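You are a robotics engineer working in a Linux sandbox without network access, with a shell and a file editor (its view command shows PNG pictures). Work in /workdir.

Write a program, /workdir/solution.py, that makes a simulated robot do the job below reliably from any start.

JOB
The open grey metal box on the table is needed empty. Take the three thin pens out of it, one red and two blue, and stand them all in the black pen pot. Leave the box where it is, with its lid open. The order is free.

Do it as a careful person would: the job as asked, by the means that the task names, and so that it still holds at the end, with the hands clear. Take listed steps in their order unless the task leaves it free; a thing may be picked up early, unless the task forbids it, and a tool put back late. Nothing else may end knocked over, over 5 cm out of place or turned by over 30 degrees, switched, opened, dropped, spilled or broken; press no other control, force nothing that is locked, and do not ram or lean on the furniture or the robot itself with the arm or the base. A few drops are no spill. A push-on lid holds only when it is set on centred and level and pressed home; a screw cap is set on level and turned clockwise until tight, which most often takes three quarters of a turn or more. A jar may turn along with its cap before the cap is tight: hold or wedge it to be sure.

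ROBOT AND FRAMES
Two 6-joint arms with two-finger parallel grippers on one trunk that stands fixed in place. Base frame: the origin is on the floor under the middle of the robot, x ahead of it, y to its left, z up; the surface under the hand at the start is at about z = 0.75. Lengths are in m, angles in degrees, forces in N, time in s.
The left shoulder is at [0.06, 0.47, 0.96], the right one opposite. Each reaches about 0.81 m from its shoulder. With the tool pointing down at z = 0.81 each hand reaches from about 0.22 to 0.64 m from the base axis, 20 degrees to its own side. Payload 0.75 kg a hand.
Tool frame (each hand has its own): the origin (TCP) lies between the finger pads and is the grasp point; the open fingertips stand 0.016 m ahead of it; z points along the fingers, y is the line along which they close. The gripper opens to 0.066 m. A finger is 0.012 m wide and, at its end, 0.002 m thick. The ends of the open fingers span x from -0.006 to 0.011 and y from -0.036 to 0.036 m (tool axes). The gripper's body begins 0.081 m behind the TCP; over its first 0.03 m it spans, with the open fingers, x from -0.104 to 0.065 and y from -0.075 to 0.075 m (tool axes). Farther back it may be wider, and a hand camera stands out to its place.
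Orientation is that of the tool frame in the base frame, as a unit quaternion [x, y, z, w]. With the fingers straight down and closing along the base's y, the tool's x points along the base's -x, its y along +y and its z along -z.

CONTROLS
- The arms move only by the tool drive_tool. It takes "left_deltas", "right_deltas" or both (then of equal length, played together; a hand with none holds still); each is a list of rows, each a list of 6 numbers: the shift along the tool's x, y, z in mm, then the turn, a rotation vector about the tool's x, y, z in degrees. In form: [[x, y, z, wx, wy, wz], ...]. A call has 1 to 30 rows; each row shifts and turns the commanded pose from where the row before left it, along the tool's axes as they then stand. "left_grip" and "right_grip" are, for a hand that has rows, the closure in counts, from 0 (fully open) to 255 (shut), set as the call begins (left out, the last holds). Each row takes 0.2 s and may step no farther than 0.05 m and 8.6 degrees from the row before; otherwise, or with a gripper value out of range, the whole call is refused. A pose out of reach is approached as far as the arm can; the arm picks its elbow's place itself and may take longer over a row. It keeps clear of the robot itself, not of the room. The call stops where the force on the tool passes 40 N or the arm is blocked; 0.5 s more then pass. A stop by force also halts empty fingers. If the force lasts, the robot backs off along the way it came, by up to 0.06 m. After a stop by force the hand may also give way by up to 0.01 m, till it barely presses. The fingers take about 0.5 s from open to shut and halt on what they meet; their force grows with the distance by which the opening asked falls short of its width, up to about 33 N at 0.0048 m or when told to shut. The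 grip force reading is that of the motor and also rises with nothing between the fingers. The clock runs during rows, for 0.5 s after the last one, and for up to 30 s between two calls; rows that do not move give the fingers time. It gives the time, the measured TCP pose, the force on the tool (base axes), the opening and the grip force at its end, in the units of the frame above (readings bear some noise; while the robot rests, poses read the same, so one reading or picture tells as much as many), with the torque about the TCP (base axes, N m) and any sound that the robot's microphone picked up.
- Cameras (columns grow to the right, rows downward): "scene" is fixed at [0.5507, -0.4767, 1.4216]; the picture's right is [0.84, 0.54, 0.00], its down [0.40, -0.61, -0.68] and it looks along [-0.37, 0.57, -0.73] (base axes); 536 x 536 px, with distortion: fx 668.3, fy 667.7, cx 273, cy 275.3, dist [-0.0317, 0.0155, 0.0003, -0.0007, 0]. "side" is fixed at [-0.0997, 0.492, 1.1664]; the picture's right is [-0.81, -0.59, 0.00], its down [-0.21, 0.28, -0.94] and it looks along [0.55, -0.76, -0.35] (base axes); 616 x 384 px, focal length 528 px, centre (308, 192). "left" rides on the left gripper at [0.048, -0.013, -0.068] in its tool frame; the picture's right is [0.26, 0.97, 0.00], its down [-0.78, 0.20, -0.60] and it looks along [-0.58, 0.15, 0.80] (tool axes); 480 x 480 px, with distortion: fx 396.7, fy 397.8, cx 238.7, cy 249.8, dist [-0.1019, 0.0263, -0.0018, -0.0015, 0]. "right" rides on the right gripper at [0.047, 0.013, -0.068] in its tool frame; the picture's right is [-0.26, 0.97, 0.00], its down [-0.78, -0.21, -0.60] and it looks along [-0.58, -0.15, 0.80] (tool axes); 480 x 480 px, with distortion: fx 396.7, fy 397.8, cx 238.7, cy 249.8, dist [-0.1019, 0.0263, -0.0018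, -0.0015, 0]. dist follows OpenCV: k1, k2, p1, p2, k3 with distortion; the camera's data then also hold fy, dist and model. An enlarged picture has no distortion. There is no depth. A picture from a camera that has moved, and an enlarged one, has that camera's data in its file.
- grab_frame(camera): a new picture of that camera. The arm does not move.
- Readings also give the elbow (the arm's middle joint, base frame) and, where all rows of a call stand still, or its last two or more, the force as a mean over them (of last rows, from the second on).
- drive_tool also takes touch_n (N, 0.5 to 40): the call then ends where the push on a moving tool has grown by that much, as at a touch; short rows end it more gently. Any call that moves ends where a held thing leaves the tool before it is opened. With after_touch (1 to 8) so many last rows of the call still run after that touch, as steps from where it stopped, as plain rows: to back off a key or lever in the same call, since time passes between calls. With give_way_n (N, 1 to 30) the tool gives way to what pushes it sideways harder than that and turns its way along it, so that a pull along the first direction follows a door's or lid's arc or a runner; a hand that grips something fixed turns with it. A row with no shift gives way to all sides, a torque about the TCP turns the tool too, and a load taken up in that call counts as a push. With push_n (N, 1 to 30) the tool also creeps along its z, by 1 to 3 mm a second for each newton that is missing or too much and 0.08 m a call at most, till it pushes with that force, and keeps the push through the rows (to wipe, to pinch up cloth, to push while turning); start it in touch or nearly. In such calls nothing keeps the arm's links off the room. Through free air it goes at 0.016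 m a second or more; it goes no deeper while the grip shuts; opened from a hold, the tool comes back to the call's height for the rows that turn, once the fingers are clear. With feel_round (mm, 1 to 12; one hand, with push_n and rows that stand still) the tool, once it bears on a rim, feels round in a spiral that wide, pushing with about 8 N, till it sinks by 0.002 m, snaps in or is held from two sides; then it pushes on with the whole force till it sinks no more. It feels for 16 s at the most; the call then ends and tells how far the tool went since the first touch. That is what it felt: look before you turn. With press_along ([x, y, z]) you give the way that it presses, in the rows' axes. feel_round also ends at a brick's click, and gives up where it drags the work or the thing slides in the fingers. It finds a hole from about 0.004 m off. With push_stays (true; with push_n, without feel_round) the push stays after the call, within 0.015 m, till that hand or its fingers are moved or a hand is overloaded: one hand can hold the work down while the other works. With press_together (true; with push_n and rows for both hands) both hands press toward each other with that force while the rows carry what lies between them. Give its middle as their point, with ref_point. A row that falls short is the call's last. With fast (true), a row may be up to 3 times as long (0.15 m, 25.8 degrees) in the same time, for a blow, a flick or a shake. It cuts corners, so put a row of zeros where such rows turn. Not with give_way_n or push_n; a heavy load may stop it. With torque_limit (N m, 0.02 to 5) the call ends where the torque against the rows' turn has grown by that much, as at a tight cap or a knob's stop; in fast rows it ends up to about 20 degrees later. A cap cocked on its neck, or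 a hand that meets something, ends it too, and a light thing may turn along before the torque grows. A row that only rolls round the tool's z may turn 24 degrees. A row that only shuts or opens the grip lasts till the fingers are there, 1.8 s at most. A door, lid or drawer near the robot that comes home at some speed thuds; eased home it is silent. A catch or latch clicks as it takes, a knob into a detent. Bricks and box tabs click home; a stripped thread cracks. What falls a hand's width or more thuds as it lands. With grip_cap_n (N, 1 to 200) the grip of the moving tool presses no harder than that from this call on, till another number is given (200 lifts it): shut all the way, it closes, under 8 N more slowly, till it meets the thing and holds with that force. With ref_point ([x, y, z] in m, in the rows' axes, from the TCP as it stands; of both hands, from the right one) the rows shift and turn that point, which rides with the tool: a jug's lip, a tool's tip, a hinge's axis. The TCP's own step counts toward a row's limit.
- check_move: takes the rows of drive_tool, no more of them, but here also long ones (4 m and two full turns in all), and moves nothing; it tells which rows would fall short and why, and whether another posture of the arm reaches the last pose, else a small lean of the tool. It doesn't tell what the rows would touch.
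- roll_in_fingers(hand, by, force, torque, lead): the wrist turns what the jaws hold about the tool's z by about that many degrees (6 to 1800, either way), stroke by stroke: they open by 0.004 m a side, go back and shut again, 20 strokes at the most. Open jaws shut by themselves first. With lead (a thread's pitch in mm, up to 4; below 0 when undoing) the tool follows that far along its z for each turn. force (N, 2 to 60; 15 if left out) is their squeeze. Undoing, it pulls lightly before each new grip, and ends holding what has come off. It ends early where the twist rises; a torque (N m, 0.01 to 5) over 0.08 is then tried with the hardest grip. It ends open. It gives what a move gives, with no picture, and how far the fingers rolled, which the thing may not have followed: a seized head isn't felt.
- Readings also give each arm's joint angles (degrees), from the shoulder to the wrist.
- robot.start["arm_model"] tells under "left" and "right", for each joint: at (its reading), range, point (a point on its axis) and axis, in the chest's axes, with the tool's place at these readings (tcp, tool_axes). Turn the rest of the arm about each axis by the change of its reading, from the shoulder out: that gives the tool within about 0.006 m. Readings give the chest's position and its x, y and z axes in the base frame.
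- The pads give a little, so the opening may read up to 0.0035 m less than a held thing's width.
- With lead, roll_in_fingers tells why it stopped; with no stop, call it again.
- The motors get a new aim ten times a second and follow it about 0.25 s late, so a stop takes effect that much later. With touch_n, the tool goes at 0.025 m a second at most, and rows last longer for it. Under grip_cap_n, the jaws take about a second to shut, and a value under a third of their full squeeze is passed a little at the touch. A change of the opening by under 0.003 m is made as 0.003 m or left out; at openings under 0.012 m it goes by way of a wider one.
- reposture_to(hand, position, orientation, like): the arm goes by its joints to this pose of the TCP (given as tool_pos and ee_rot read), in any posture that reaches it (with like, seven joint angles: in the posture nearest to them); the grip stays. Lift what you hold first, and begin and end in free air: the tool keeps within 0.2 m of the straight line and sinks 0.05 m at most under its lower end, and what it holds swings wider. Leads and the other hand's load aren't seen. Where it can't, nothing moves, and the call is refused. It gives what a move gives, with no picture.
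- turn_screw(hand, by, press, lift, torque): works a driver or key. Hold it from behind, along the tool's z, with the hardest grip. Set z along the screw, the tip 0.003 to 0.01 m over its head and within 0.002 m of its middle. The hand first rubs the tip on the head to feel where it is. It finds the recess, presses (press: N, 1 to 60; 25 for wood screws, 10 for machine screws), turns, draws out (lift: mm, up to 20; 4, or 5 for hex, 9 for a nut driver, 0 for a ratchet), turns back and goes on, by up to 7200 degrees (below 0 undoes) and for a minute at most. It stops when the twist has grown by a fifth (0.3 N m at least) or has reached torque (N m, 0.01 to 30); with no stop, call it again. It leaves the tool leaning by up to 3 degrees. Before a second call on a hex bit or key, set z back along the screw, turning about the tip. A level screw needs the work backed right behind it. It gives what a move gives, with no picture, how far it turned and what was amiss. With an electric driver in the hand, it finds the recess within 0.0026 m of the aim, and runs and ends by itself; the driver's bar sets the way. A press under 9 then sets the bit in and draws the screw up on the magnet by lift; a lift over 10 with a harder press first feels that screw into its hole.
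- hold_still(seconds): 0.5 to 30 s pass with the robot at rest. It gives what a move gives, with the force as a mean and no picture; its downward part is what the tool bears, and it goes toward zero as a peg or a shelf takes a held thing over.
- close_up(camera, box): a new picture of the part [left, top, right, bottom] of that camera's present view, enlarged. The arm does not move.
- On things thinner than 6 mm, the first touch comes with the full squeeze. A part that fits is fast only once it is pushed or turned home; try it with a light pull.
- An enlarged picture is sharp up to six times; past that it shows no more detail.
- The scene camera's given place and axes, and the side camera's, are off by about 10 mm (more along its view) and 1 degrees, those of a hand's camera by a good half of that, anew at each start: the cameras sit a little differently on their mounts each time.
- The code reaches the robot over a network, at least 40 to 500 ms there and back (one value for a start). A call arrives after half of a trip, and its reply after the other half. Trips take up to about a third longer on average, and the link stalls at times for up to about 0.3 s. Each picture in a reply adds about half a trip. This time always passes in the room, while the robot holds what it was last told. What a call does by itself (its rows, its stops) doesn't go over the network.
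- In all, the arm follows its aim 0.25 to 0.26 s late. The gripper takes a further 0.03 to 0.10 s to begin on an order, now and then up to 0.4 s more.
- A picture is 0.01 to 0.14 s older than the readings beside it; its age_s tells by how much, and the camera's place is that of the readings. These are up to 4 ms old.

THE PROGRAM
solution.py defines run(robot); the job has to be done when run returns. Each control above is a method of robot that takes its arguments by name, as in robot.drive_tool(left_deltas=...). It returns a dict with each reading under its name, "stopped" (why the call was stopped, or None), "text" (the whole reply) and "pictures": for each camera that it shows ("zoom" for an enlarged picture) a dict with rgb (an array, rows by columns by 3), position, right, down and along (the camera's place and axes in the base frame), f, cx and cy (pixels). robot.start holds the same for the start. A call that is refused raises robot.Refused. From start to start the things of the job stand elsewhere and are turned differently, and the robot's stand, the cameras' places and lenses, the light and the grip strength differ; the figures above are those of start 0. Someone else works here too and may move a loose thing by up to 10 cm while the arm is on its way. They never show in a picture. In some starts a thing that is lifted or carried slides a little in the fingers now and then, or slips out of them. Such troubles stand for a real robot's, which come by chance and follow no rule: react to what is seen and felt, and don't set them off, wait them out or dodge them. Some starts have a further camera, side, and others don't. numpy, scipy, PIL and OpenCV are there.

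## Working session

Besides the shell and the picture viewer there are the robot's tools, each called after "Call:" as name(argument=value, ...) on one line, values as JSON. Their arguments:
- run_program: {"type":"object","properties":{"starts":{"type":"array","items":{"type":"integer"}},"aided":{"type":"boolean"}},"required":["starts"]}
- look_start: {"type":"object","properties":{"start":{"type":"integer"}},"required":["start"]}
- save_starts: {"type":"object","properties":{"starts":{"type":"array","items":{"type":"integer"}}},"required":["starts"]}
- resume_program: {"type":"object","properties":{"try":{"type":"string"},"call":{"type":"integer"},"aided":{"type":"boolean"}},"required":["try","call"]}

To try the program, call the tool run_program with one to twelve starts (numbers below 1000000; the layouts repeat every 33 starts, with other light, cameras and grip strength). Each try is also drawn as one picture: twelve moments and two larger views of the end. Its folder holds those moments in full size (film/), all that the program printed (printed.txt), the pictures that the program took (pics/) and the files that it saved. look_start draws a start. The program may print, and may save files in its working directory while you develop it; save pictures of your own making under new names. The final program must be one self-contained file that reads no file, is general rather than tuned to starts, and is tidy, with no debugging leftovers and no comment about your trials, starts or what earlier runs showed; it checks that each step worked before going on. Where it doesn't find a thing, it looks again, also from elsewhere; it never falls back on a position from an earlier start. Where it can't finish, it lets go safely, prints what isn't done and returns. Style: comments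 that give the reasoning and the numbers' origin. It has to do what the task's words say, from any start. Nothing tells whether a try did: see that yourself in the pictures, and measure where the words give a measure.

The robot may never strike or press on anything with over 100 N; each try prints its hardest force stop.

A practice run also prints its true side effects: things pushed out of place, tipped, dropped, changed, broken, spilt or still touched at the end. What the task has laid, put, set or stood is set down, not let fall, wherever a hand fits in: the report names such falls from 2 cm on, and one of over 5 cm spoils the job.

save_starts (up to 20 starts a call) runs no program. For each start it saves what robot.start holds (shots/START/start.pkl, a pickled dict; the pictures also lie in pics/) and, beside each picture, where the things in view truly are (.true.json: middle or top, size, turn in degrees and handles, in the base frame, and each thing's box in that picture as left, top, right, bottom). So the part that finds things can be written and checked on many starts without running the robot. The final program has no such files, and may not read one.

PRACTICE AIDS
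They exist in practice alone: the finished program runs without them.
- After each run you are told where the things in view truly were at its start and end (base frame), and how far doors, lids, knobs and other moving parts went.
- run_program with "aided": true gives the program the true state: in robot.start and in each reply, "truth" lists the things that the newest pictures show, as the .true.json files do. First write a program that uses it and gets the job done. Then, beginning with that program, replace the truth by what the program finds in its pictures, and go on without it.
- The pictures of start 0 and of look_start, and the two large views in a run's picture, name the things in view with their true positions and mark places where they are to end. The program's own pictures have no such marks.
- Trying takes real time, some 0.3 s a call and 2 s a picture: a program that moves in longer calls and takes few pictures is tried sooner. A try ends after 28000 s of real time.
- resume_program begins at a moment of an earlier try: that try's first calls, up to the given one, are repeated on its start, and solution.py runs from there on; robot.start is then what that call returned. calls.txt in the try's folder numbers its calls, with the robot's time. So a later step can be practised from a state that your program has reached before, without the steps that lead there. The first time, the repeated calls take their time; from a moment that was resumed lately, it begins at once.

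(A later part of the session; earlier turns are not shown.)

Call:
run_program(starts=[3720,3754,3788,3822,3856,3890,3924,3958,3992,4026,4060,4094])

```text
start 3720: the program ran to its end; ended at 240 s after 126 calls; force stops 0; side effects: none; picture: runs/034_start3720/film.png
truly, at the start (base frame, m): pen middle [0.405, 0.05, 0.759], turned 0.0 degrees; pen pot top [0.319, -0.183, 0.754], turned 93.0 degrees; pen middle [0.405, 0.1, 0.759], turned 0.0 degrees; pen middle [0.405, 0.15, 0.759], turned 0.0 degrees; cash box lid middle [0.535, 0.1, 0.883], turned to 105.0 degrees (shut 0.0, open 105.0); pen pot middle [0.319, -0.183, 0.799], turned 93.0 degrees; cash box hook middle [0.314, 0.189, 0.782], turned to 70.0 degrees (shut 0.0, open 70.0); cash box middle [0.407, 0.1, 0.776], turned -90.0 degrees
truly, at the end (base frame, m): pen middle [0.346, -0.187, 0.821], turned 109.0 degrees; pen pot top [0.319, -0.183, 0.754], turned 93.0 degrees; pen middle [0.317, -0.194, 0.812], turned 132.0 degrees; pen middle [0.326, -0.183, 0.813], turned 126.0 degrees; cash box lid middle [0.536, 0.1, 0.883], turned to 105.0 degrees (shut 0.0, open 105.0); cash box hook middle [0.314, 0.19, 0.782], turned to 70.0 degrees (shut 0.0, open 70.0); pen pot middle [0.319, -0.183, 0.799], turned 93.0 degrees
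truly, parts that move: cash box lid turns from 0 (shut) to 105 (open) degrees: 105 at the start, 105 to 105 on the way, 105 at the end; cash box hook turns from 0 (shut) to 70 (open) degrees: 70 at the start, 70 to 70 on the way, 70 at the end

start 3754: the program ran to its end; ended at 292 s after 125 calls; force stops 0; side effects: none; picture: runs/034_start3754/film.png
truly, at the start (base frame, m): pen middle [0.45, -0.033, 0.759], turned 0.0 degrees; pen pot top [0.402, -0.183, 0.754], turned 88.0 degrees; pen middle [0.45, 0.017, 0.759], turned 0.0 degrees; pen middle [0.45, 0.067, 0.759], turned 0.0 degrees; cash box hook middle [0.359, 0.106, 0.782], turned to 70.0 degrees (shut 0.0, open 70.0); pen pot middle [0.402, -0.183, 0.799], turned 88.0 degrees; cash box lid middle [0.58, 0.017, 0.883], turned to 105.0 degrees (shut 0.0, open 105.0); cash box middle [0.452, 0.017, 0.776], turned -90.0 degrees
truly, at the end (base frame, m): pen middle [0.407, -0.183, 0.813], turned 167.0 degrees; pen pot top [0.402, -0.183, 0.754], turned 88.0 degrees; pen middle [0.404, -0.194, 0.813], turned 164.0 degrees; pen middle [0.411, -0.171, 0.814], turned 164.0 degrees; pen pot middle [0.402, -0.183, 0.799], turned 88.0 degrees
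truly, parts that move: cash box hook turns from 0 (shut) to 70 (open) degrees: 70 at the start, 70 to 70 on the way, 70 at the end; cash box lid turns from 0 (shut) to 105 (open) degrees: 105 at the start, 105 to 105 on the way, 105 at the end

start 3788: the program ran to its end; ended at 402 s after 190 calls; force stops 0; side effects: none; picture: runs/034_start3788/film.png
truly, at the start (base frame, m): pen middle [0.519, 0.0, 0.759], turned 0.0 degrees; pen pot top [0.516, -0.194, 0.754], turned -118.0 degrees; pen middle [0.519, 0.05, 0.759], turned 0.0 degrees; pen middle [0.519, 0.1, 0.759], turned 0.0 degrees; cash box hook middle [0.428, 0.139, 0.782], turned to 70.0 degrees (shut 0.0, open 70.0); pen pot middle [0.516, -0.194, 0.799], turned -118.0 degrees; cash box middle [0.521, 0.05, 0.776], turned -90.0 degrees; cash box lid middle [0.649, 0.05, 0.883], turned to 105.0 degrees (shut 0.0, open 105.0); small flat parcel middle [0.626, -0.445, 0.761], turned -108.0 degrees
truly, at the end (base frame, m): pen middle [0.521, -0.196, 0.811], turned 153.0 degrees; pen pot top [0.516, -0.194, 0.754], turned -118.0 degrees; pen middle [0.528, -0.184, 0.815], turned 146.0 degrees; pen middle [0.517, -0.211, 0.815], turned 165.0 degrees
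truly, parts that move: cash box hook turns from 0 (shut) to 70 (open) degrees: 70 at the start, 70 to 70 on the way, 70 at the end; cash box lid turns from 0 (shut) to 105 (open) degrees: 105 at the start, 105 to 105 on the way, 105 at the end

start 3822: the program ran to its end; ended at 295 s after 143 calls; force stops 0; side effects: none; picture: runs/034_start3822/film.png
truly, at the start (base frame, m): pen middle [0.453, 0.1, 0.759], turned 0.0 degrees; pen pot top [0.504, -0.142, 0.754], turned 44.0 degrees; pen middle [0.453, 0.15, 0.759], turned 0.0 degrees; pen middle [0.453, 0.2, 0.759], turned 0.0 degrees; cash box hook middle [0.362, 0.239, 0.782], turned to 70.0 degrees (shut 0.0, open 70.0); cash box lid middle [0.583, 0.15, 0.883], turned to 105.0 degrees (shut 0.0, open 105.0); cash box middle [0.455, 0.15, 0.776], turned -90.0 degrees; pen pot middle [0.504, -0.142, 0.799], turned 44.0 degrees
truly, at the end (base frame, m): pen middle [0.51, -0.139, 0.813], turned 155.0 degrees; pen pot top [0.504, -0.14, 0.754], turned 46.0 degrees; pen middle [0.505, -0.149, 0.813], turned 156.0 degrees; pen middle [0.515, -0.128, 0.815], turned 155.0 degrees; cash box hook middle [0.363, 0.237, 0.782], turned to 70.0 degrees (shut 0.0, open 70.0)
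truly, parts that move: cash box hook turns from 0 (shut) to 70 (open) degrees: 70 at the start, 70 to 70 on the way, 70 at the end; cash box lid turns from 0 (shut) to 105 (open) degrees: 105 at the start, 105 to 105 on the way, 105 at the end

start 3856: the program ran to its end; ended at 298 s after 139 calls; force stops 0; side effects: none; picture: runs/034_start3856/film.png
truly, at the start (base frame, m): pen middle [0.417, 0.0, 0.759], turned 0.0 degrees; pen pot top [0.364, -0.178, 0.754], turned -18.0 degrees; pen middle [0.417, 0.05, 0.759], turned 0.0 degrees; pen middle [0.417, 0.1, 0.759], turned 0.0 degrees; pen pot middle [0.364, -0.178, 0.799], turned -18.0 degrees; cash box hook middle [0.326, 0.139, 0.782], turned to 70.0 degrees (shut 0.0, open 70.0); cash box lid middle [0.547, 0.05, 0.883], turned to 105.0 degrees (shut 0.0, open 105.0); cash box middle [0.419, 0.05, 0.776], turned -90.0 degrees; small flat parcel middle [0.626, -0.445, 0.761], turned -108.0 degrees; long flat parcel middle [0.686, -0.457, 0.814], turned -54.0 degrees
truly, at the end (base frame, m): pen middle [0.368, -0.174, 0.813], turned -85.0 degrees; pen pot top [0.364, -0.178, 0.754], turned -19.0 degrees; pen middle [0.35, -0.171, 0.815], turned -99.0 degrees; pen middle [0.378, -0.183, 0.815], turned 86.0 degrees; pen pot middle [0.364, -0.178, 0.799], turned -19.0 degrees
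truly, parts that move: cash box hook turns from 0 (shut) to 70 (open) degrees: 70 at the start, 70 to 70 on the way, 70 at the end; cash box lid turns from 0 (shut) to 105 (open) degrees: 105 at the start, 105 to 105 on the way, 105 at the end

start 3890: the program ran to its end; ended at 235 s after 120 calls; force stops 0; side effects: none; picture: runs/034_start3890/film.png
truly, at the start (base frame, m): pen middle [0.45, -0.043, 0.759], turned 0.0 degrees; pen pot top [0.397, -0.35, 0.754], turned 166.0 degrees; pen middle [0.45, 0.007, 0.759], turned 0.0 degrees; pen middle [0.45, 0.057, 0.759], turned 0.0 degrees; cash box hook middle [0.359, 0.096, 0.782], turned to 70.0 degrees (shut 0.0, open 70.0); cash box middle [0.452, 0.007, 0.776], turned -90.0 degrees; pen pot middle [0.397, -0.35, 0.799], turned 166.0 degrees; cash box lid middle [0.58, 0.007, 0.883], turned to 105.0 degrees (shut 0.0, open 105.0); small flat parcel middle [0.626, -0.345, 0.761], turned -108.0 degrees; long flat parcel middle [0.686, -0.357, 0.814], turned -54.0 degrees
truly, at the end (base frame, m): pen middle [0.404, -0.352, 0.813], turned 128.0 degrees; pen pot top [0.397, -0.35, 0.754], turned 166.0 degrees; pen middle [0.392, -0.362, 0.814], turned 136.0 degrees; pen middle [0.419, -0.345, 0.817], turned 114.0 degrees; pen pot middle [0.397, -0.35, 0.799], turned 166.0 degrees
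truly, parts that move: cash box hook turns from 0 (shut) to 70 (open) degrees: 70 at the start, 70 to 70 on the way, 70 at the end; cash box lid turns from 0 (shut) to 105 (open) degrees: 105 at the start, 105 to 105 on the way, 105 at the end

start 3924: the program ran to its end; ended at 273 s after 124 calls; force stops 0; side effects: none; picture: runs/034_start3924/film.png
truly, at the start (base frame, m): pen middle [0.502, 0.0, 0.759], turned 0.0 degrees; pen pot top [0.429, -0.192, 0.754], turned 170.0 degrees; pen middle [0.502, 0.05, 0.759], turned 0.0 degrees; pen middle [0.502, 0.1, 0.759], turned 0.0 degrees; cash box hook middle [0.411, 0.139, 0.782], turned to 70.0 degrees (shut 0.0, open 70.0); pen pot middle [0.429, -0.192, 0.799], turned 170.0 degrees; cash box middle [0.504, 0.05, 0.776], turned -90.0 degrees; cash box lid middle [0.632, 0.05, 0.883], turned to 105.0 degrees (shut 0.0, open 105.0)
truly, at the end (base frame, m): pen middle [0.431, -0.2, 0.813], turned 161.0 degrees; pen pot top [0.429, -0.191, 0.754], turned 171.0 degrees; pen middle [0.436, -0.187, 0.813], turned 154.0 degrees; pen middle [0.446, -0.177, 0.816], turned 145.0 degrees; pen pot middle [0.429, -0.191, 0.799], turned 171.0 degrees
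truly, parts that move: cash box hook turns from 0 (shut) to 70 (open) degrees: 70 at the start, 70 to 70 on the way, 70 at the end; cash box lid turns from 0 (shut) to 105 (open) degrees: 105 at the start, 105 to 105 on the way, 105 at the end

start 3958: the program ran to its end; ended at 294 s after 149 calls; force stops 0; side effects: none; picture: runs/034_start3958/film.png
truly, at the start (base frame, m): pen middle [0.45, -0.129, 0.759], turned 0.0 degrees; pen middle [0.45, -0.079, 0.759], turned 0.0 degrees; pen middle [0.45, -0.029, 0.759], turned 0.0 degrees; cash box hook middle [0.359, 0.01, 0.782], turned to 70.0 degrees (shut 0.0, open 70.0); pen pot middle [0.404, -0.28, 0.799], turned -80.0 degrees; cash box middle [0.452, -0.079, 0.776], turned -90.0 degrees; cash box lid middle [0.58, -0.079, 0.883], turned to 105.0 degrees (shut 0.0, open 105.0); small flat parcel middle [0.626, -0.394, 0.761], turned -108.0 degrees; long flat parcel middle [0.686, -0.406, 0.814], turned -54.0 degrees; red basket middle [0.71, -0.46, 0.81], turned -90.0 degrees; square parcel middle [0.648, -0.581, 0.77], turned -95.0 degrees; thin stick parcel middle [0.693, -0.522, 0.766], turned -18.0 degrees; big parcel middle [0.77, -0.407, 0.786], turned -90.0 degrees; tiny parcel middle [0.734, -0.585, 0.761], turned -1.0 degrees
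truly, at the end (base frame, m): pen middle [0.406, -0.291, 0.814], turned 164.0 degrees; pen middle [0.41, -0.279, 0.812], turned 161.0 degrees; pen middle [0.415, -0.266, 0.815], turned 157.0 degrees; pen pot middle [0.404, -0.28, 0.799], turned -80.0 degrees
truly, parts that move: cash box hook turns from 0 (shut) to 70 (open) degrees: 70 at the start, 70 to 70 on the way, 70 at the end; cash box lid turns from 0 (shut) to 105 (open) degrees: 105 at the start, 105 to 105 on the way, 105 at the end

start 3992: the program ran to its end; ended at 509 s after 236 calls; force stops 0; side effects: none; picture: runs/034_start3992/film.png
truly, at the start (base frame, m): pen middle [0.531, 0.05, 0.759], turned 0.0 degrees; pen pot top [0.615, -0.123, 0.754], turned -2.0 degrees; pen middle [0.531, 0.1, 0.759], turned 0.0 degrees; pen middle [0.531, 0.15, 0.759], turned 0.0 degrees; cash box hook middle [0.44, 0.189, 0.782], turned to 70.0 degrees (shut 0.0, open 70.0); cash box middle [0.533, 0.1, 0.776], turned -90.0 degrees; cash box lid middle [0.661, 0.1, 0.883], turned to 105.0 degrees (shut 0.0, open 105.0); pen pot middle [0.615, -0.123, 0.799], turned -2.0 degrees
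truly, at the end (base frame, m): pen middle [0.614, -0.124, 0.816], turned 163.0 degrees; pen pot top [0.615, -0.123, 0.754], turned -2.0 degrees; pen middle [0.623, -0.112, 0.813], turned 170.0 degrees; pen middle [0.62, -0.13, 0.814], turned -178.0 degrees
truly, parts that move: cash box hook turns from 0 (shut) to 70 (open) degrees: 70 at the start, 70 to 70 on the way, 70 at the end; cash box lid turns from 0 (shut) to 105 (open) degrees: 105 at the start, 105 to 105 on the way, 105 at the end

start 4026: the program ran to its end; ended at 338 s after 138 calls; force stops 0; side effects: none; picture: runs/034_start4026/film.png
truly, at the start (base frame, m): pen middle [0.4, 0.0, 0.759], turned 0.0 degrees; pen pot top [0.377, -0.154, 0.754], turned -100.0 degrees; pen middle [0.4, 0.05, 0.759], turned 0.0 degrees; pen middle [0.4, 0.1, 0.759], turned 0.0 degrees; pen pot middle [0.377, -0.154, 0.799], turned -100.0 degrees; cash box hook middle [0.309, 0.139, 0.782], turned to 70.0 degrees (shut 0.0, open 70.0); cash box lid middle [0.53, 0.05, 0.883], turned to 105.0 degrees (shut 0.0, open 105.0); cash box middle [0.402, 0.05, 0.776], turned -90.0 degrees; left drawer of the table middle [0.498, 0.26, 0.655], slid to 0.0 (shut 0.0, open 0.31); right drawer of the table middle [0.498, -0.34, 0.655], slid to 0.0 (shut 0.0, open 0.31)
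truly, at the end (base frame, m): pen middle [0.367, -0.155, 0.813], turned -55.0 degrees; pen middle [0.378, -0.148, 0.813], turned -50.0 degrees; pen middle [0.394, -0.156, 0.816], turned 97.0 degrees; pen pot middle [0.377, -0.154, 0.799], turned -100.0 degrees; right drawer of the table middle [0.498, -0.34, 0.655], slid to 0.0 (shut 0.0, open 0.31)
truly, parts that move: cash box hook turns from 0 (shut) to 70 (open) degrees: 70 at the start, 70 to 70 on the way, 70 at the end; cash box lid turns from 0 (shut) to 105 (open) degrees: 105 at the start, 105 to 105 on the way, 105 at the end; left drawer of the table slides from 0 (shut) to 310 (open) mm: 0 at the start, 0 to 0 on the way, 0 at the end; right drawer of the table slides from 0 (shut) to 310 (open) mm: 0 at the start, 0 to 0 on the way, 0 at the end

start 4060: the program ran to its end; ended at 236 s after 125 calls; force stops 0; side effects: none; picture: runs/034_start4060/film.png
truly, at the start (base frame, m): pen middle [0.45, 0.02, 0.759], turned 0.0 degrees; pen pot top [0.475, -0.155, 0.754], turned -8.0 degrees; pen middle [0.45, 0.07, 0.759], turned 0.0 degrees; pen middle [0.45, 0.12, 0.759], turned 0.0 degrees; cash box hook middle [0.359, 0.159, 0.782], turned to 70.0 degrees (shut 0.0, open 70.0); pen pot middle [0.475, -0.155, 0.799], turned -8.0 degrees; cash box lid middle [0.58, 0.07, 0.883], turned to 105.0 degrees (shut 0.0, open 105.0); cash box middle [0.452, 0.07, 0.776], turned -90.0 degrees
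truly, at the end (base frame, m): pen middle [0.472, -0.164, 0.813], turned 130.0 degrees; pen pot top [0.475, -0.155, 0.754], turned -8.0 degrees; pen middle [0.487, -0.154, 0.813], turned 119.0 degrees; pen middle [0.5, -0.151, 0.818], turned 111.0 degrees; cash box hook middle [0.36, 0.16, 0.782], turned to 70.0 degrees (shut 0.0, open 70.0); pen pot middle [0.475, -0.155, 0.799], turned -8.0 degrees; long flat parcel middle [0.686, -0.406, 0.814], turned -54.0 degrees; small flat parcel middle [0.626, -0.394, 0.761], turned -108.0 degrees
truly, parts that move: cash box hook turns from 0 (shut) to 70 (open) degrees: 70 at the start, 70 to 70 on the way, 70 at the end; cash box lid turns from 0 (shut) to 105 (open) degrees: 105 at the start, 105 to 105 on the way, 105 at the end

start 4094: the program ran to its end; ended at 240 s after 120 calls; force stops 0; side effects: none; picture: runs/034_start4094/film.png
truly, at the start (base frame, m): pen middle [0.5, 0.178, 0.759], turned 0.0 degrees; pen pot top [0.414, -0.094, 0.754], turned 174.0 degrees; pen middle [0.5, 0.228, 0.759], turned 0.0 degrees; pen middle [0.5, 0.278, 0.759], turned 0.0 degrees; pen pot middle [0.414, -0.094, 0.799], turned 174.0 degrees; cash box hook middle [0.409, 0.317, 0.782], turned to 70.0 degrees (shut 0.0, open 70.0); cash box lid middle [0.63, 0.228, 0.883], turned to 105.0 degrees (shut 0.0, open 105.0); cash box middle [0.502, 0.228, 0.776], turned -90.0 degrees
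truly, at the end (base frame, m): pen middle [0.408, -0.108, 0.816], turned 102.0 degrees; pen pot top [0.414, -0.094, 0.754], turned 174.0 degrees; pen middle [0.42, -0.105, 0.816], turned 105.0 degrees; pen middle [0.422, -0.09, 0.814], turned 144.0 degrees; cash box hook middle [0.409, 0.317, 0.782], turned to 70.0 degrees (shut 0.0, open 70.0); cash box lid middle [0.631, 0.228, 0.883], turned to 105.0 degrees (shut 0.0, open 105.0)
truly, parts that move: cash box hook turns from 0 (shut) to 70 (open) degrees: 70 at the start, 70 to 70 on the way, 70 at the end; cash box lid turns from 0 (shut) to 105 (open) degrees: 105 at the start, 105 to 105 on the way, 105 at the end
```

```bash
cd /workdir && cat > dev/ends.py <<'EOF'
import sys,glob,cv2,numpy as np
ims=[]
for d in sorted(glob.glob(f'/workdir/runs/{sys.argv[1]}_*')):
    im=cv2.imread(d+'/film.png')[600:1000,120:520]; im=cv2.resize(im,(320,320),interpolation=cv2.INTER_AREA); im=np.clip(im*1.3,0,255).astype(np.uint8)
    cv2.putText(im,d.split('start')[1],(4,18),0,.6,(0,255,255),2); ims.append(im)
while len(ims)%4: ims.append(ims[0]*0)
cv2.imwrite('/tmp/ends.jpg',np.vstack([np.hstack(ims[i:i+4]) for i in range(0,len(ims),4)]))
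EOF
python dev/ends.py 034; sed -n '30,36p' runs/034_start3788/calls.txt | cut -c1-200; cat runs/034_*/printed.txt | head; for d in runs/034_*; do echo -n "${d#*start}:$(grep -c -i -e 'left the' -e 'stopped' $d/calls.txt) "; done
```

```text
30 71.3 s drive_tool
31 73.7 s drive_tool
32 75.8 s drive_tool
33 75.9 s grab_frame
34 83.0 s drive_tool
35 85.3 s drive_tool
36 85.4 s grab_frame
3720:0 3754:0 3788:0 3822:0 3856:0 3890:0 3924:0 3958:0 3992:0 4026:0 4060:0 4094:0 
```

View /tmp/ends.jpg

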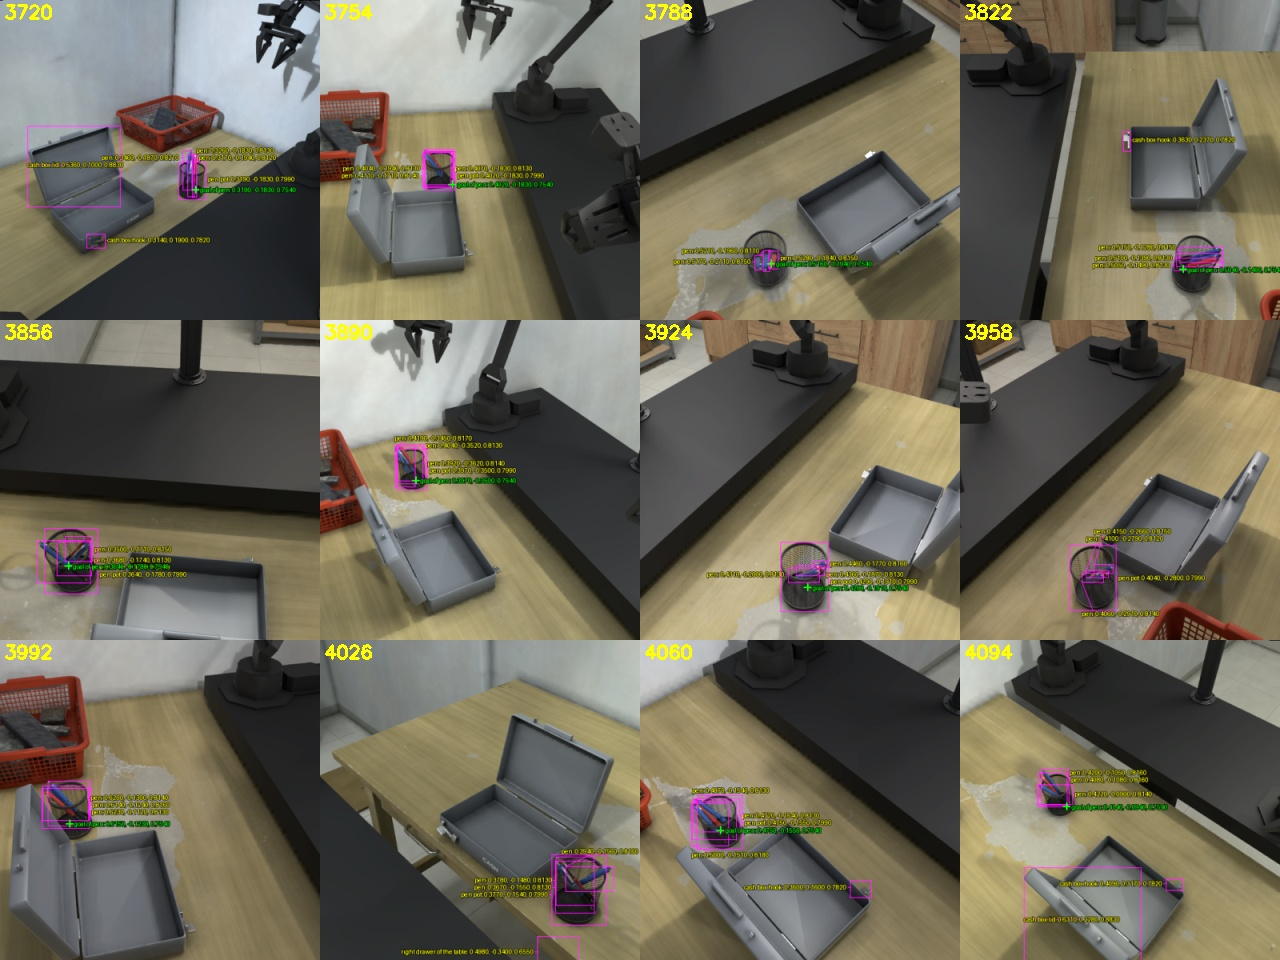

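Call:
run_program(starts=[4128,4162,4196,4230,4264,4298,4332,4366,4400,4434,4468,4502])

```text
start 4128: the program ran to its end; ended at 239 s after 120 calls; force stops 0; side effects: none; picture: runs/035_start4128/film.png
truly, at the start (base frame, m): pen middle [0.575, 0.1, 0.759], turned 0.0 degrees; pen pot top [0.475, -0.045, 0.754], turned 169.0 degrees; pen middle [0.575, 0.15, 0.759], turned 0.0 degrees; pen middle [0.575, 0.2, 0.759], turned 0.0 degrees; pen pot middle [0.475, -0.045, 0.799], turned 169.0 degrees; cash box hook middle [0.484, 0.239, 0.782], turned to 70.0 degrees (shut 0.0, open 70.0); cash box middle [0.577, 0.15, 0.776], turned -90.0 degrees; cash box lid middle [0.705, 0.15, 0.883], turned to 105.0 degrees (shut 0.0, open 105.0)
truly, at the end (base frame, m): pen middle [0.484, -0.031, 0.814], turned 165.0 degrees; pen pot top [0.475, -0.045, 0.754], turned 169.0 degrees; pen middle [0.479, -0.057, 0.814], turned 177.0 degrees; pen middle [0.481, -0.044, 0.812], turned 170.0 degrees; cash box hook middle [0.485, 0.239, 0.782], turned to 70.0 degrees (shut 0.0, open 70.0)
truly, parts that move: cash box hook turns from 0 (shut) to 70 (open) degrees: 70 at the start, 70 to 70 on the way, 70 at the end; cash box lid turns from 0 (shut) to 105 (open) degrees: 105 at the start, 105 to 105 on the way, 105 at the end

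start 4162: the program ran to its end; ended at 227 s after 122 calls; force stops 0; side effects: none; picture: runs/035_start4162/film.png
truly, at the start (base frame, m): pen middle [0.45, -0.043, 0.759], turned 0.0 degrees; pen pot top [0.35, -0.262, 0.754], turned -89.0 degrees; pen middle [0.45, 0.007, 0.759], turned 0.0 degrees; pen middle [0.45, 0.057, 0.759], turned 0.0 degrees; cash box hook middle [0.359, 0.096, 0.782], turned to 70.0 degrees (shut 0.0, open 70.0); pen pot middle [0.35, -0.262, 0.799], turned -89.0 degrees; cash box lid middle [0.58, 0.007, 0.883], turned to 105.0 degrees (shut 0.0, open 105.0); cash box middle [0.452, 0.007, 0.776], turned -90.0 degrees; small flat parcel middle [0.626, -0.344, 0.761], turned -108.0 degrees
truly, at the end (base frame, m): pen middle [0.342, -0.264, 0.813], turned -34.0 degrees; pen pot top [0.35, -0.262, 0.754], turned -89.0 degrees; pen middle [0.35, -0.25, 0.814], turned -22.0 degrees; pen middle [0.323, -0.267, 0.823], turned -43.0 degrees; pen pot middle [0.35, -0.262, 0.799], turned -89.0 degrees
truly, parts that move: cash box hook turns from 0 (shut) to 70 (open) degrees: 70 at the start, 70 to 70 on the way, 70 at the end; cash box lid turns from 0 (shut) to 105 (open) degrees: 105 at the start, 105 to 105 on the way, 105 at the end

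start 4196: the program ran to its end; ended at 397 s after 192 calls; force stops 0; side effects: none; picture: runs/035_start4196/film.png
truly, at the start (base frame, m): pen middle [0.496, 0.05, 0.759], turned 0.0 degrees; pen pot top [0.564, -0.097, 0.754], turned 78.0 degrees; pen middle [0.496, 0.1, 0.759], turned 0.0 degrees; pen middle [0.496, 0.15, 0.759], turned 0.0 degrees; cash box hook middle [0.405, 0.189, 0.782], turned to 70.0 degrees (shut 0.0, open 70.0); pen pot middle [0.564, -0.097, 0.799], turned 78.0 degrees; cash box lid middle [0.626, 0.1, 0.883], turned to 105.0 degrees (shut 0.0, open 105.0); cash box middle [0.498, 0.1, 0.776], turned -90.0 degrees
truly, at the end (base frame, m): pen middle [0.564, -0.1, 0.813], turned 99.0 degrees; pen pot top [0.566, -0.096, 0.754], turned 76.0 degrees; pen middle [0.549, -0.11, 0.818], turned 118.0 degrees; pen middle [0.575, -0.1, 0.813], turned 97.0 degrees; cash box hook middle [0.404, 0.191, 0.782], turned to 70.0 degrees (shut 0.0, open 70.0); small flat parcel middle [0.626, -0.394, 0.761], turned -108.0 degrees
truly, parts that move: cash box hook turns from 0 (shut) to 70 (open) degrees: 70 at the start, 70 to 70 on the way, 70 at the end; cash box lid turns from 0 (shut) to 105 (open) degrees: 105 at the start, 105 to 105 on the way, 105 at the end

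start 4230: the program ran to its end; ended at 324 s after 155 calls; force stops 0; side effects: none; picture: runs/035_start4230/film.png
truly, at the start (base frame, m): pen middle [0.496, 0.0, 0.759], turned 0.0 degrees; pen pot top [0.471, -0.235, 0.754], turned 134.0 degrees; pen middle [0.496, 0.05, 0.759], turned 0.0 degrees; pen middle [0.496, 0.1, 0.759], turned 0.0 degrees; pen pot middle [0.471, -0.235, 0.799], turned 134.0 degrees; cash box hook middle [0.405, 0.139, 0.782], turned to 70.0 degrees (shut 0.0, open 70.0); cash box middle [0.498, 0.05, 0.776], turned -90.0 degrees; cash box lid middle [0.626, 0.05, 0.883], turned to 105.0 degrees (shut 0.0, open 105.0); small flat parcel middle [0.626, -0.445, 0.761], turned -108.0 degrees; long flat parcel middle [0.686, -0.457, 0.814], turned -54.0 degrees
truly, at the end (base frame, m): pen middle [0.473, -0.24, 0.813], turned 137.0 degrees; pen pot top [0.471, -0.235, 0.754], turned 134.0 degrees; pen middle [0.485, -0.23, 0.814], turned 126.0 degrees; pen middle [0.466, -0.248, 0.814], turned 140.0 degrees; pen pot middle [0.471, -0.235, 0.799], turned 134.0 degrees; small flat parcel middle [0.626, -0.445, 0.761], turned -108.0 degrees
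truly, parts that move: cash box hook turns from 0 (shut) to 70 (open) degrees: 70 at the start, 70 to 70 on the way, 70 at the end; cash box lid turns from 0 (shut) to 105 (open) degrees: 105 at the start, 105 to 105 on the way, 105 at the end

start 4264: the program ran to its end; ended at 295 s after 149 calls; force stops 0; side effects: none; picture: runs/035_start4264/film.png
truly, at the start (base frame, m): pen middle [0.45, 0.125, 0.759], turned 0.0 degrees; pen pot top [0.484, -0.061, 0.754], turned -158.0 degrees; pen middle [0.45, 0.175, 0.759], turned 0.0 degrees; pen middle [0.45, 0.225, 0.759], turned 0.0 degrees; cash box lid middle [0.58, 0.175, 0.883], turned to 105.0 degrees (shut 0.0, open 105.0); pen pot middle [0.484, -0.061, 0.799], turned -158.0 degrees; cash box hook middle [0.359, 0.264, 0.782], turned to 70.0 degrees (shut 0.0, open 70.0); cash box middle [0.452, 0.175, 0.776], turned -90.0 degrees
truly, at the end (base frame, m): pen middle [0.49, -0.059, 0.812], turned 170.0 degrees; pen pot top [0.484, -0.061, 0.754], turned -158.0 degrees; pen middle [0.492, -0.047, 0.814], turned 170.0 degrees; pen middle [0.489, -0.072, 0.814], turned 177.0 degrees; cash box lid middle [0.581, 0.175, 0.883], turned to 105.0 degrees (shut 0.0, open 105.0); cash box hook middle [0.359, 0.265, 0.782], turned to 70.0 degrees (shut 0.0, open 70.0); cash box middle [0.452, 0.175, 0.776], turned -90.0 degrees; long flat parcel middle [0.686, -0.407, 0.814], turned -54.0 degrees
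truly, parts that move: cash box lid turns from 0 (shut) to 105 (open) degrees: 105 at the start, 105 to 105 on the way, 105 at the end; cash box hook turns from 0 (shut) to 70 (open) degrees: 70 at the start, 70 to 70 on the way, 70 at the end

start 4298: the program ran to its end; ended at 244 s after 118 calls; force stops 0; side effects: none; picture: runs/035_start4298/film.png
truly, at the start (base frame, m): pen middle [0.5, 0.189, 0.759], turned 0.0 degrees; pen pot top [0.438, 0.037, 0.754], turned -128.0 degrees; pen middle [0.5, 0.239, 0.759], turned 0.0 degrees; pen middle [0.5, 0.289, 0.759], turned 0.0 degrees; cash box hook middle [0.409, 0.328, 0.782], turned to 70.0 degrees (shut 0.0, open 70.0); pen pot middle [0.438, 0.037, 0.799], turned -128.0 degrees; cash box middle [0.502, 0.239, 0.776], turned -90.0 degrees; cash box lid middle [0.63, 0.239, 0.883], turned to 105.0 degrees (shut 0.0, open 105.0)
truly, at the end (base frame, m): pen middle [0.452, 0.027, 0.815], turned -145.0 degrees; pen pot top [0.438, 0.037, 0.754], turned -128.0 degrees; pen middle [0.451, 0.057, 0.822], turned -161.0 degrees; pen middle [0.443, 0.04, 0.812], turned -160.0 degrees; cash box hook middle [0.409, 0.328, 0.782], turned to 70.0 degrees (shut 0.0, open 70.0); cash box middle [0.502, 0.239, 0.776], turned -90.0 degrees; cash box lid middle [0.631, 0.239, 0.883], turned to 105.0 degrees (shut 0.0, open 105.0)
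truly, parts that move: cash box hook turns from 0 (shut) to 70 (open) degrees: 70 at the start, 70 to 70 on the way, 70 at the end; cash box lid turns from 0 (shut) to 105 (open) degrees: 105 at the start, 105 to 105 on the way, 105 at the end

start 4332: the program ran to its end; ended at 279 s after 141 calls; force stops 0; side effects: none; picture: runs/035_start4332/film.png
truly, at the start (base frame, m): pen middle [0.45, 0.192, 0.759], turned 0.0 degrees; pen pot top [0.347, 0.004, 0.754], turned 165.0 degrees; pen middle [0.45, 0.242, 0.759], turned 0.0 degrees; pen middle [0.45, 0.292, 0.759], turned 0.0 degrees; pen pot middle [0.347, 0.004, 0.799], turned 165.0 degrees; cash box hook middle [0.359, 0.331, 0.782], turned to 70.0 degrees (shut 0.0, open 70.0); cash box lid middle [0.58, 0.242, 0.883], turned to 105.0 degrees (shut 0.0, open 105.0); cash box middle [0.452, 0.242, 0.776], turned -90.0 degrees
truly, at the end (base frame, m): pen middle [0.337, -0.006, 0.814], turned 115.0 degrees; pen pot top [0.347, 0.004, 0.754], turned 165.0 degrees; pen middle [0.357, 0.003, 0.814], turned 108.0 degrees; pen middle [0.346, -0.002, 0.813], turned 115.0 degrees; cash box hook middle [0.359, 0.333, 0.782], turned to 70.0 degrees (shut 0.0, open 70.0); cash box lid middle [0.58, 0.242, 0.883], turned to 105.0 degrees (shut 0.0, open 105.0); cash box middle [0.452, 0.243, 0.776], turned -90.0 degrees
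truly, parts that move: cash box hook turns from 0 (shut) to 70 (open) degrees: 70 at the start, 70 to 70 on the way, 70 at the end; cash box lid turns from 0 (shut) to 105 (open) degrees: 105 at the start, 105 to 105 on the way, 105 at the end

start 4366: the program ran to its end; ended at 267 s after 136 calls; force stops 0; side effects: none; picture: runs/035_start4366/film.png
truly, at the start (base frame, m): pen middle [0.45, 0.118, 0.759], turned 0.0 degrees; pen pot top [0.365, -0.035, 0.754], turned 132.0 degrees; pen middle [0.45, 0.168, 0.759], turned 0.0 degrees; pen middle [0.45, 0.218, 0.759], turned 0.0 degrees; pen pot middle [0.365, -0.035, 0.799], turned 132.0 degrees; cash box hook middle [0.359, 0.257, 0.782], turned to 70.0 degrees (shut 0.0, open 70.0); cash box lid middle [0.58, 0.168, 0.883], turned to 105.0 degrees (shut 0.0, open 105.0); cash box middle [0.452, 0.168, 0.776], turned -90.0 degrees
truly, at the end (base frame, m): pen middle [0.377, -0.048, 0.815], turned 58.0 degrees; pen pot top [0.365, -0.035, 0.754], turned 132.0 degrees; pen middle [0.384, -0.025, 0.825], turned 141.0 degrees; pen middle [0.361, -0.04, 0.812], turned 72.0 degrees; cash box hook middle [0.36, 0.257, 0.782], turned to 70.0 degrees (shut 0.0, open 70.0); cash box lid middle [0.581, 0.168, 0.883], turned to 105.0 degrees (shut 0.0, open 105.0)
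truly, parts that move: cash box hook turns from 0 (shut) to 70 (open) degrees: 70 at the start, 70 to 70 on the way, 70 at the end; cash box lid turns from 0 (shut) to 105 (open) degrees: 105 at the start, 105 to 105 on the way, 105 at the end

start 4400: the program ran to its end; ended at 299 s after 135 calls; force stops 0; side effects: none; picture: runs/035_start4400/film.png
truly, at the start (base frame, m): pen middle [0.358, 0.0, 0.759], turned 0.0 degrees; pen pot top [0.418, -0.224, 0.754], turned 3.0 degrees; pen middle [0.358, 0.05, 0.759], turned 0.0 degrees; pen middle [0.358, 0.1, 0.759], turned 0.0 degrees; cash box lid middle [0.488, 0.05, 0.883], turned to 105.0 degrees (shut 0.0, open 105.0); cash box hook middle [0.267, 0.139, 0.782], turned to 70.0 degrees (shut 0.0, open 70.0); cash box middle [0.36, 0.05, 0.776], turned -90.0 degrees; pen pot middle [0.418, -0.224, 0.799], turned 3.0 degrees
truly, at the end (base frame, m): pen middle [0.423, -0.219, 0.812], turned -168.0 degrees; pen pot top [0.418, -0.224, 0.754], turned 3.0 degrees; pen middle [0.43, -0.234, 0.815], turned -154.0 degrees; pen middle [0.434, -0.201, 0.822], turned 166.0 degrees; pen pot middle [0.418, -0.224, 0.799], turned 3.0 degrees
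truly, parts that move: cash box lid turns from 0 (shut) to 105 (open) degrees: 105 at the start, 105 to 105 on the way, 105 at the end; cash box hook turns from 0 (shut) to 70 (open) degrees: 70 at the start, 70 to 70 on the way, 70 at the end

start 4434: the program ran to its end; ended at 267 s after 124 calls; force stops 0; side effects: none; picture: runs/035_start4434/film.png
truly, at the start (base frame, m): pen middle [0.45, 0.196, 0.759], turned 0.0 degrees; pen pot top [0.545, -0.068, 0.754], turned -139.0 degrees; pen middle [0.45, 0.246, 0.759], turned 0.0 degrees; pen middle [0.45, 0.296, 0.759], turned 0.0 degrees; cash box hook middle [0.359, 0.335, 0.782], turned to 70.0 degrees (shut 0.0, open 70.0); cash box lid middle [0.58, 0.246, 0.883], turned to 105.0 degrees (shut 0.0, open 105.0); cash box middle [0.452, 0.246, 0.776], turned -90.0 degrees; pen pot middle [0.545, -0.068, 0.799], turned -139.0 degrees
truly, at the end (base frame, m): pen middle [0.554, -0.068, 0.813], turned 122.0 degrees; pen pot top [0.545, -0.068, 0.754], turned -139.0 degrees; pen middle [0.544, -0.074, 0.813], turned 117.0 degrees; pen middle [0.538, -0.071, 0.819], turned 161.0 degrees; cash box hook middle [0.36, 0.329, 0.782], turned to 70.0 degrees (shut 0.0, open 70.0); cash box middle [0.454, 0.241, 0.776], turned -89.0 degrees; cash box lid middle [0.582, 0.243, 0.883], turned to 105.0 degrees (shut 0.0, open 105.0)
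truly, parts that move: cash box hook turns from 0 (shut) to 70 (open) degrees: 70 at the start, 70 to 70 on the way, 70 at the end; cash box lid turns from 0 (shut) to 105 (open) degrees: 105 at the start, 105 to 105 on the way, 105 at the end

start 4468: the program ran to its end; ended at 291 s after 129 calls; force stops 0; side effects: none; picture: runs/035_start4468/film.png
truly, at the start (base frame, m): pen middle [0.416, 0.1, 0.759], turned 0.0 degrees; pen pot top [0.377, -0.156, 0.754], turned -66.0 degrees; pen middle [0.416, 0.15, 0.759], turned 0.0 degrees; pen middle [0.416, 0.2, 0.759], turned 0.0 degrees; pen pot middle [0.377, -0.156, 0.799], turned -66.0 degrees; cash box lid middle [0.546, 0.15, 0.883], turned to 105.0 degrees (shut 0.0, open 105.0); cash box hook middle [0.325, 0.239, 0.782], turned to 70.0 degrees (shut 0.0, open 70.0); cash box middle [0.418, 0.15, 0.776], turned -90.0 degrees
truly, at the end (base frame, m): pen middle [0.392, -0.147, 0.814], turned 140.0 degrees; pen pot top [0.377, -0.156, 0.754], turned -66.0 degrees; pen middle [0.376, -0.168, 0.814], turned 153.0 degrees; pen middle [0.381, -0.158, 0.813], turned 150.0 degrees; cash box lid middle [0.546, 0.15, 0.883], turned to 105.0 degrees (shut 0.0, open 105.0); pen pot middle [0.377, -0.156, 0.799], turned -66.0 degrees; cash box hook middle [0.325, 0.24, 0.782], turned to 70.0 degrees (shut 0.0, open 70.0); small flat parcel middle [0.626, -0.345, 0.761], turned -108.0 degrees
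truly, parts that move: cash box lid turns from 0 (shut) to 105 (open) degrees: 105 at the start, 105 to 105 on the way, 105 at the end; cash box hook turns from 0 (shut) to 70 (open) degrees: 70 at the start, 70 to 70 on the way, 70 at the end

start 4502: the program ran to its end; ended at 302 s after 138 calls; force stops 0; side effects: none; picture: runs/035_start4502/film.png
truly, at the start (base frame, m): pen middle [0.45, -0.06, 0.759], turned 0.0 degrees; pen pot top [0.326, -0.249, 0.754], turned 147.0 degrees; pen middle [0.45, -0.01, 0.759], turned 0.0 degrees; pen middle [0.45, 0.04, 0.759], turned 0.0 degrees; cash box hook middle [0.359, 0.079, 0.782], turned to 70.0 degrees (shut 0.0, open 70.0); pen pot middle [0.326, -0.249, 0.799], turned 147.0 degrees; cash box middle [0.452, -0.01, 0.776], turned -90.0 degrees; cash box lid middle [0.58, -0.01, 0.883], turned to 105.0 degrees (shut 0.0, open 105.0); small flat parcel middle [0.626, -0.395, 0.761], turned -108.0 degrees
truly, at the end (base frame, m): pen middle [0.333, -0.239, 0.814], turned -53.0 degrees; pen pot top [0.326, -0.249, 0.754], turned 147.0 degrees; pen middle [0.321, -0.246, 0.812], turned -59.0 degrees; pen middle [0.303, -0.242, 0.821], turned -64.0 degrees; pen pot middle [0.326, -0.249, 0.799], turned 147.0 degrees; small flat parcel middle [0.626, -0.395, 0.761], turned -108.0 degrees; long flat parcel middle [0.686, -0.407, 0.814], turned -54.0 degrees; red basket middle [0.71, -0.46, 0.81], turned -90.0 degrees; square parcel middle [0.648, -0.581, 0.77], turned -95.0 degrees
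truly, parts that move: cash box hook turns from 0 (shut) to 70 (open) degrees: 70 at the start, 70 to 70 on the way, 70 at the end; cash box lid turns from 0 (shut) to 105 (open) degrees: 105 at the start, 105 to 105 on the way, 105 at the end
```

```bash
cd /workdir && python dev/ends.py 035; cat runs/035_*/printed.txt; md5sum solution.py
```

```text
ec767eae5b52588248734e2e649503a0  solution.py
```

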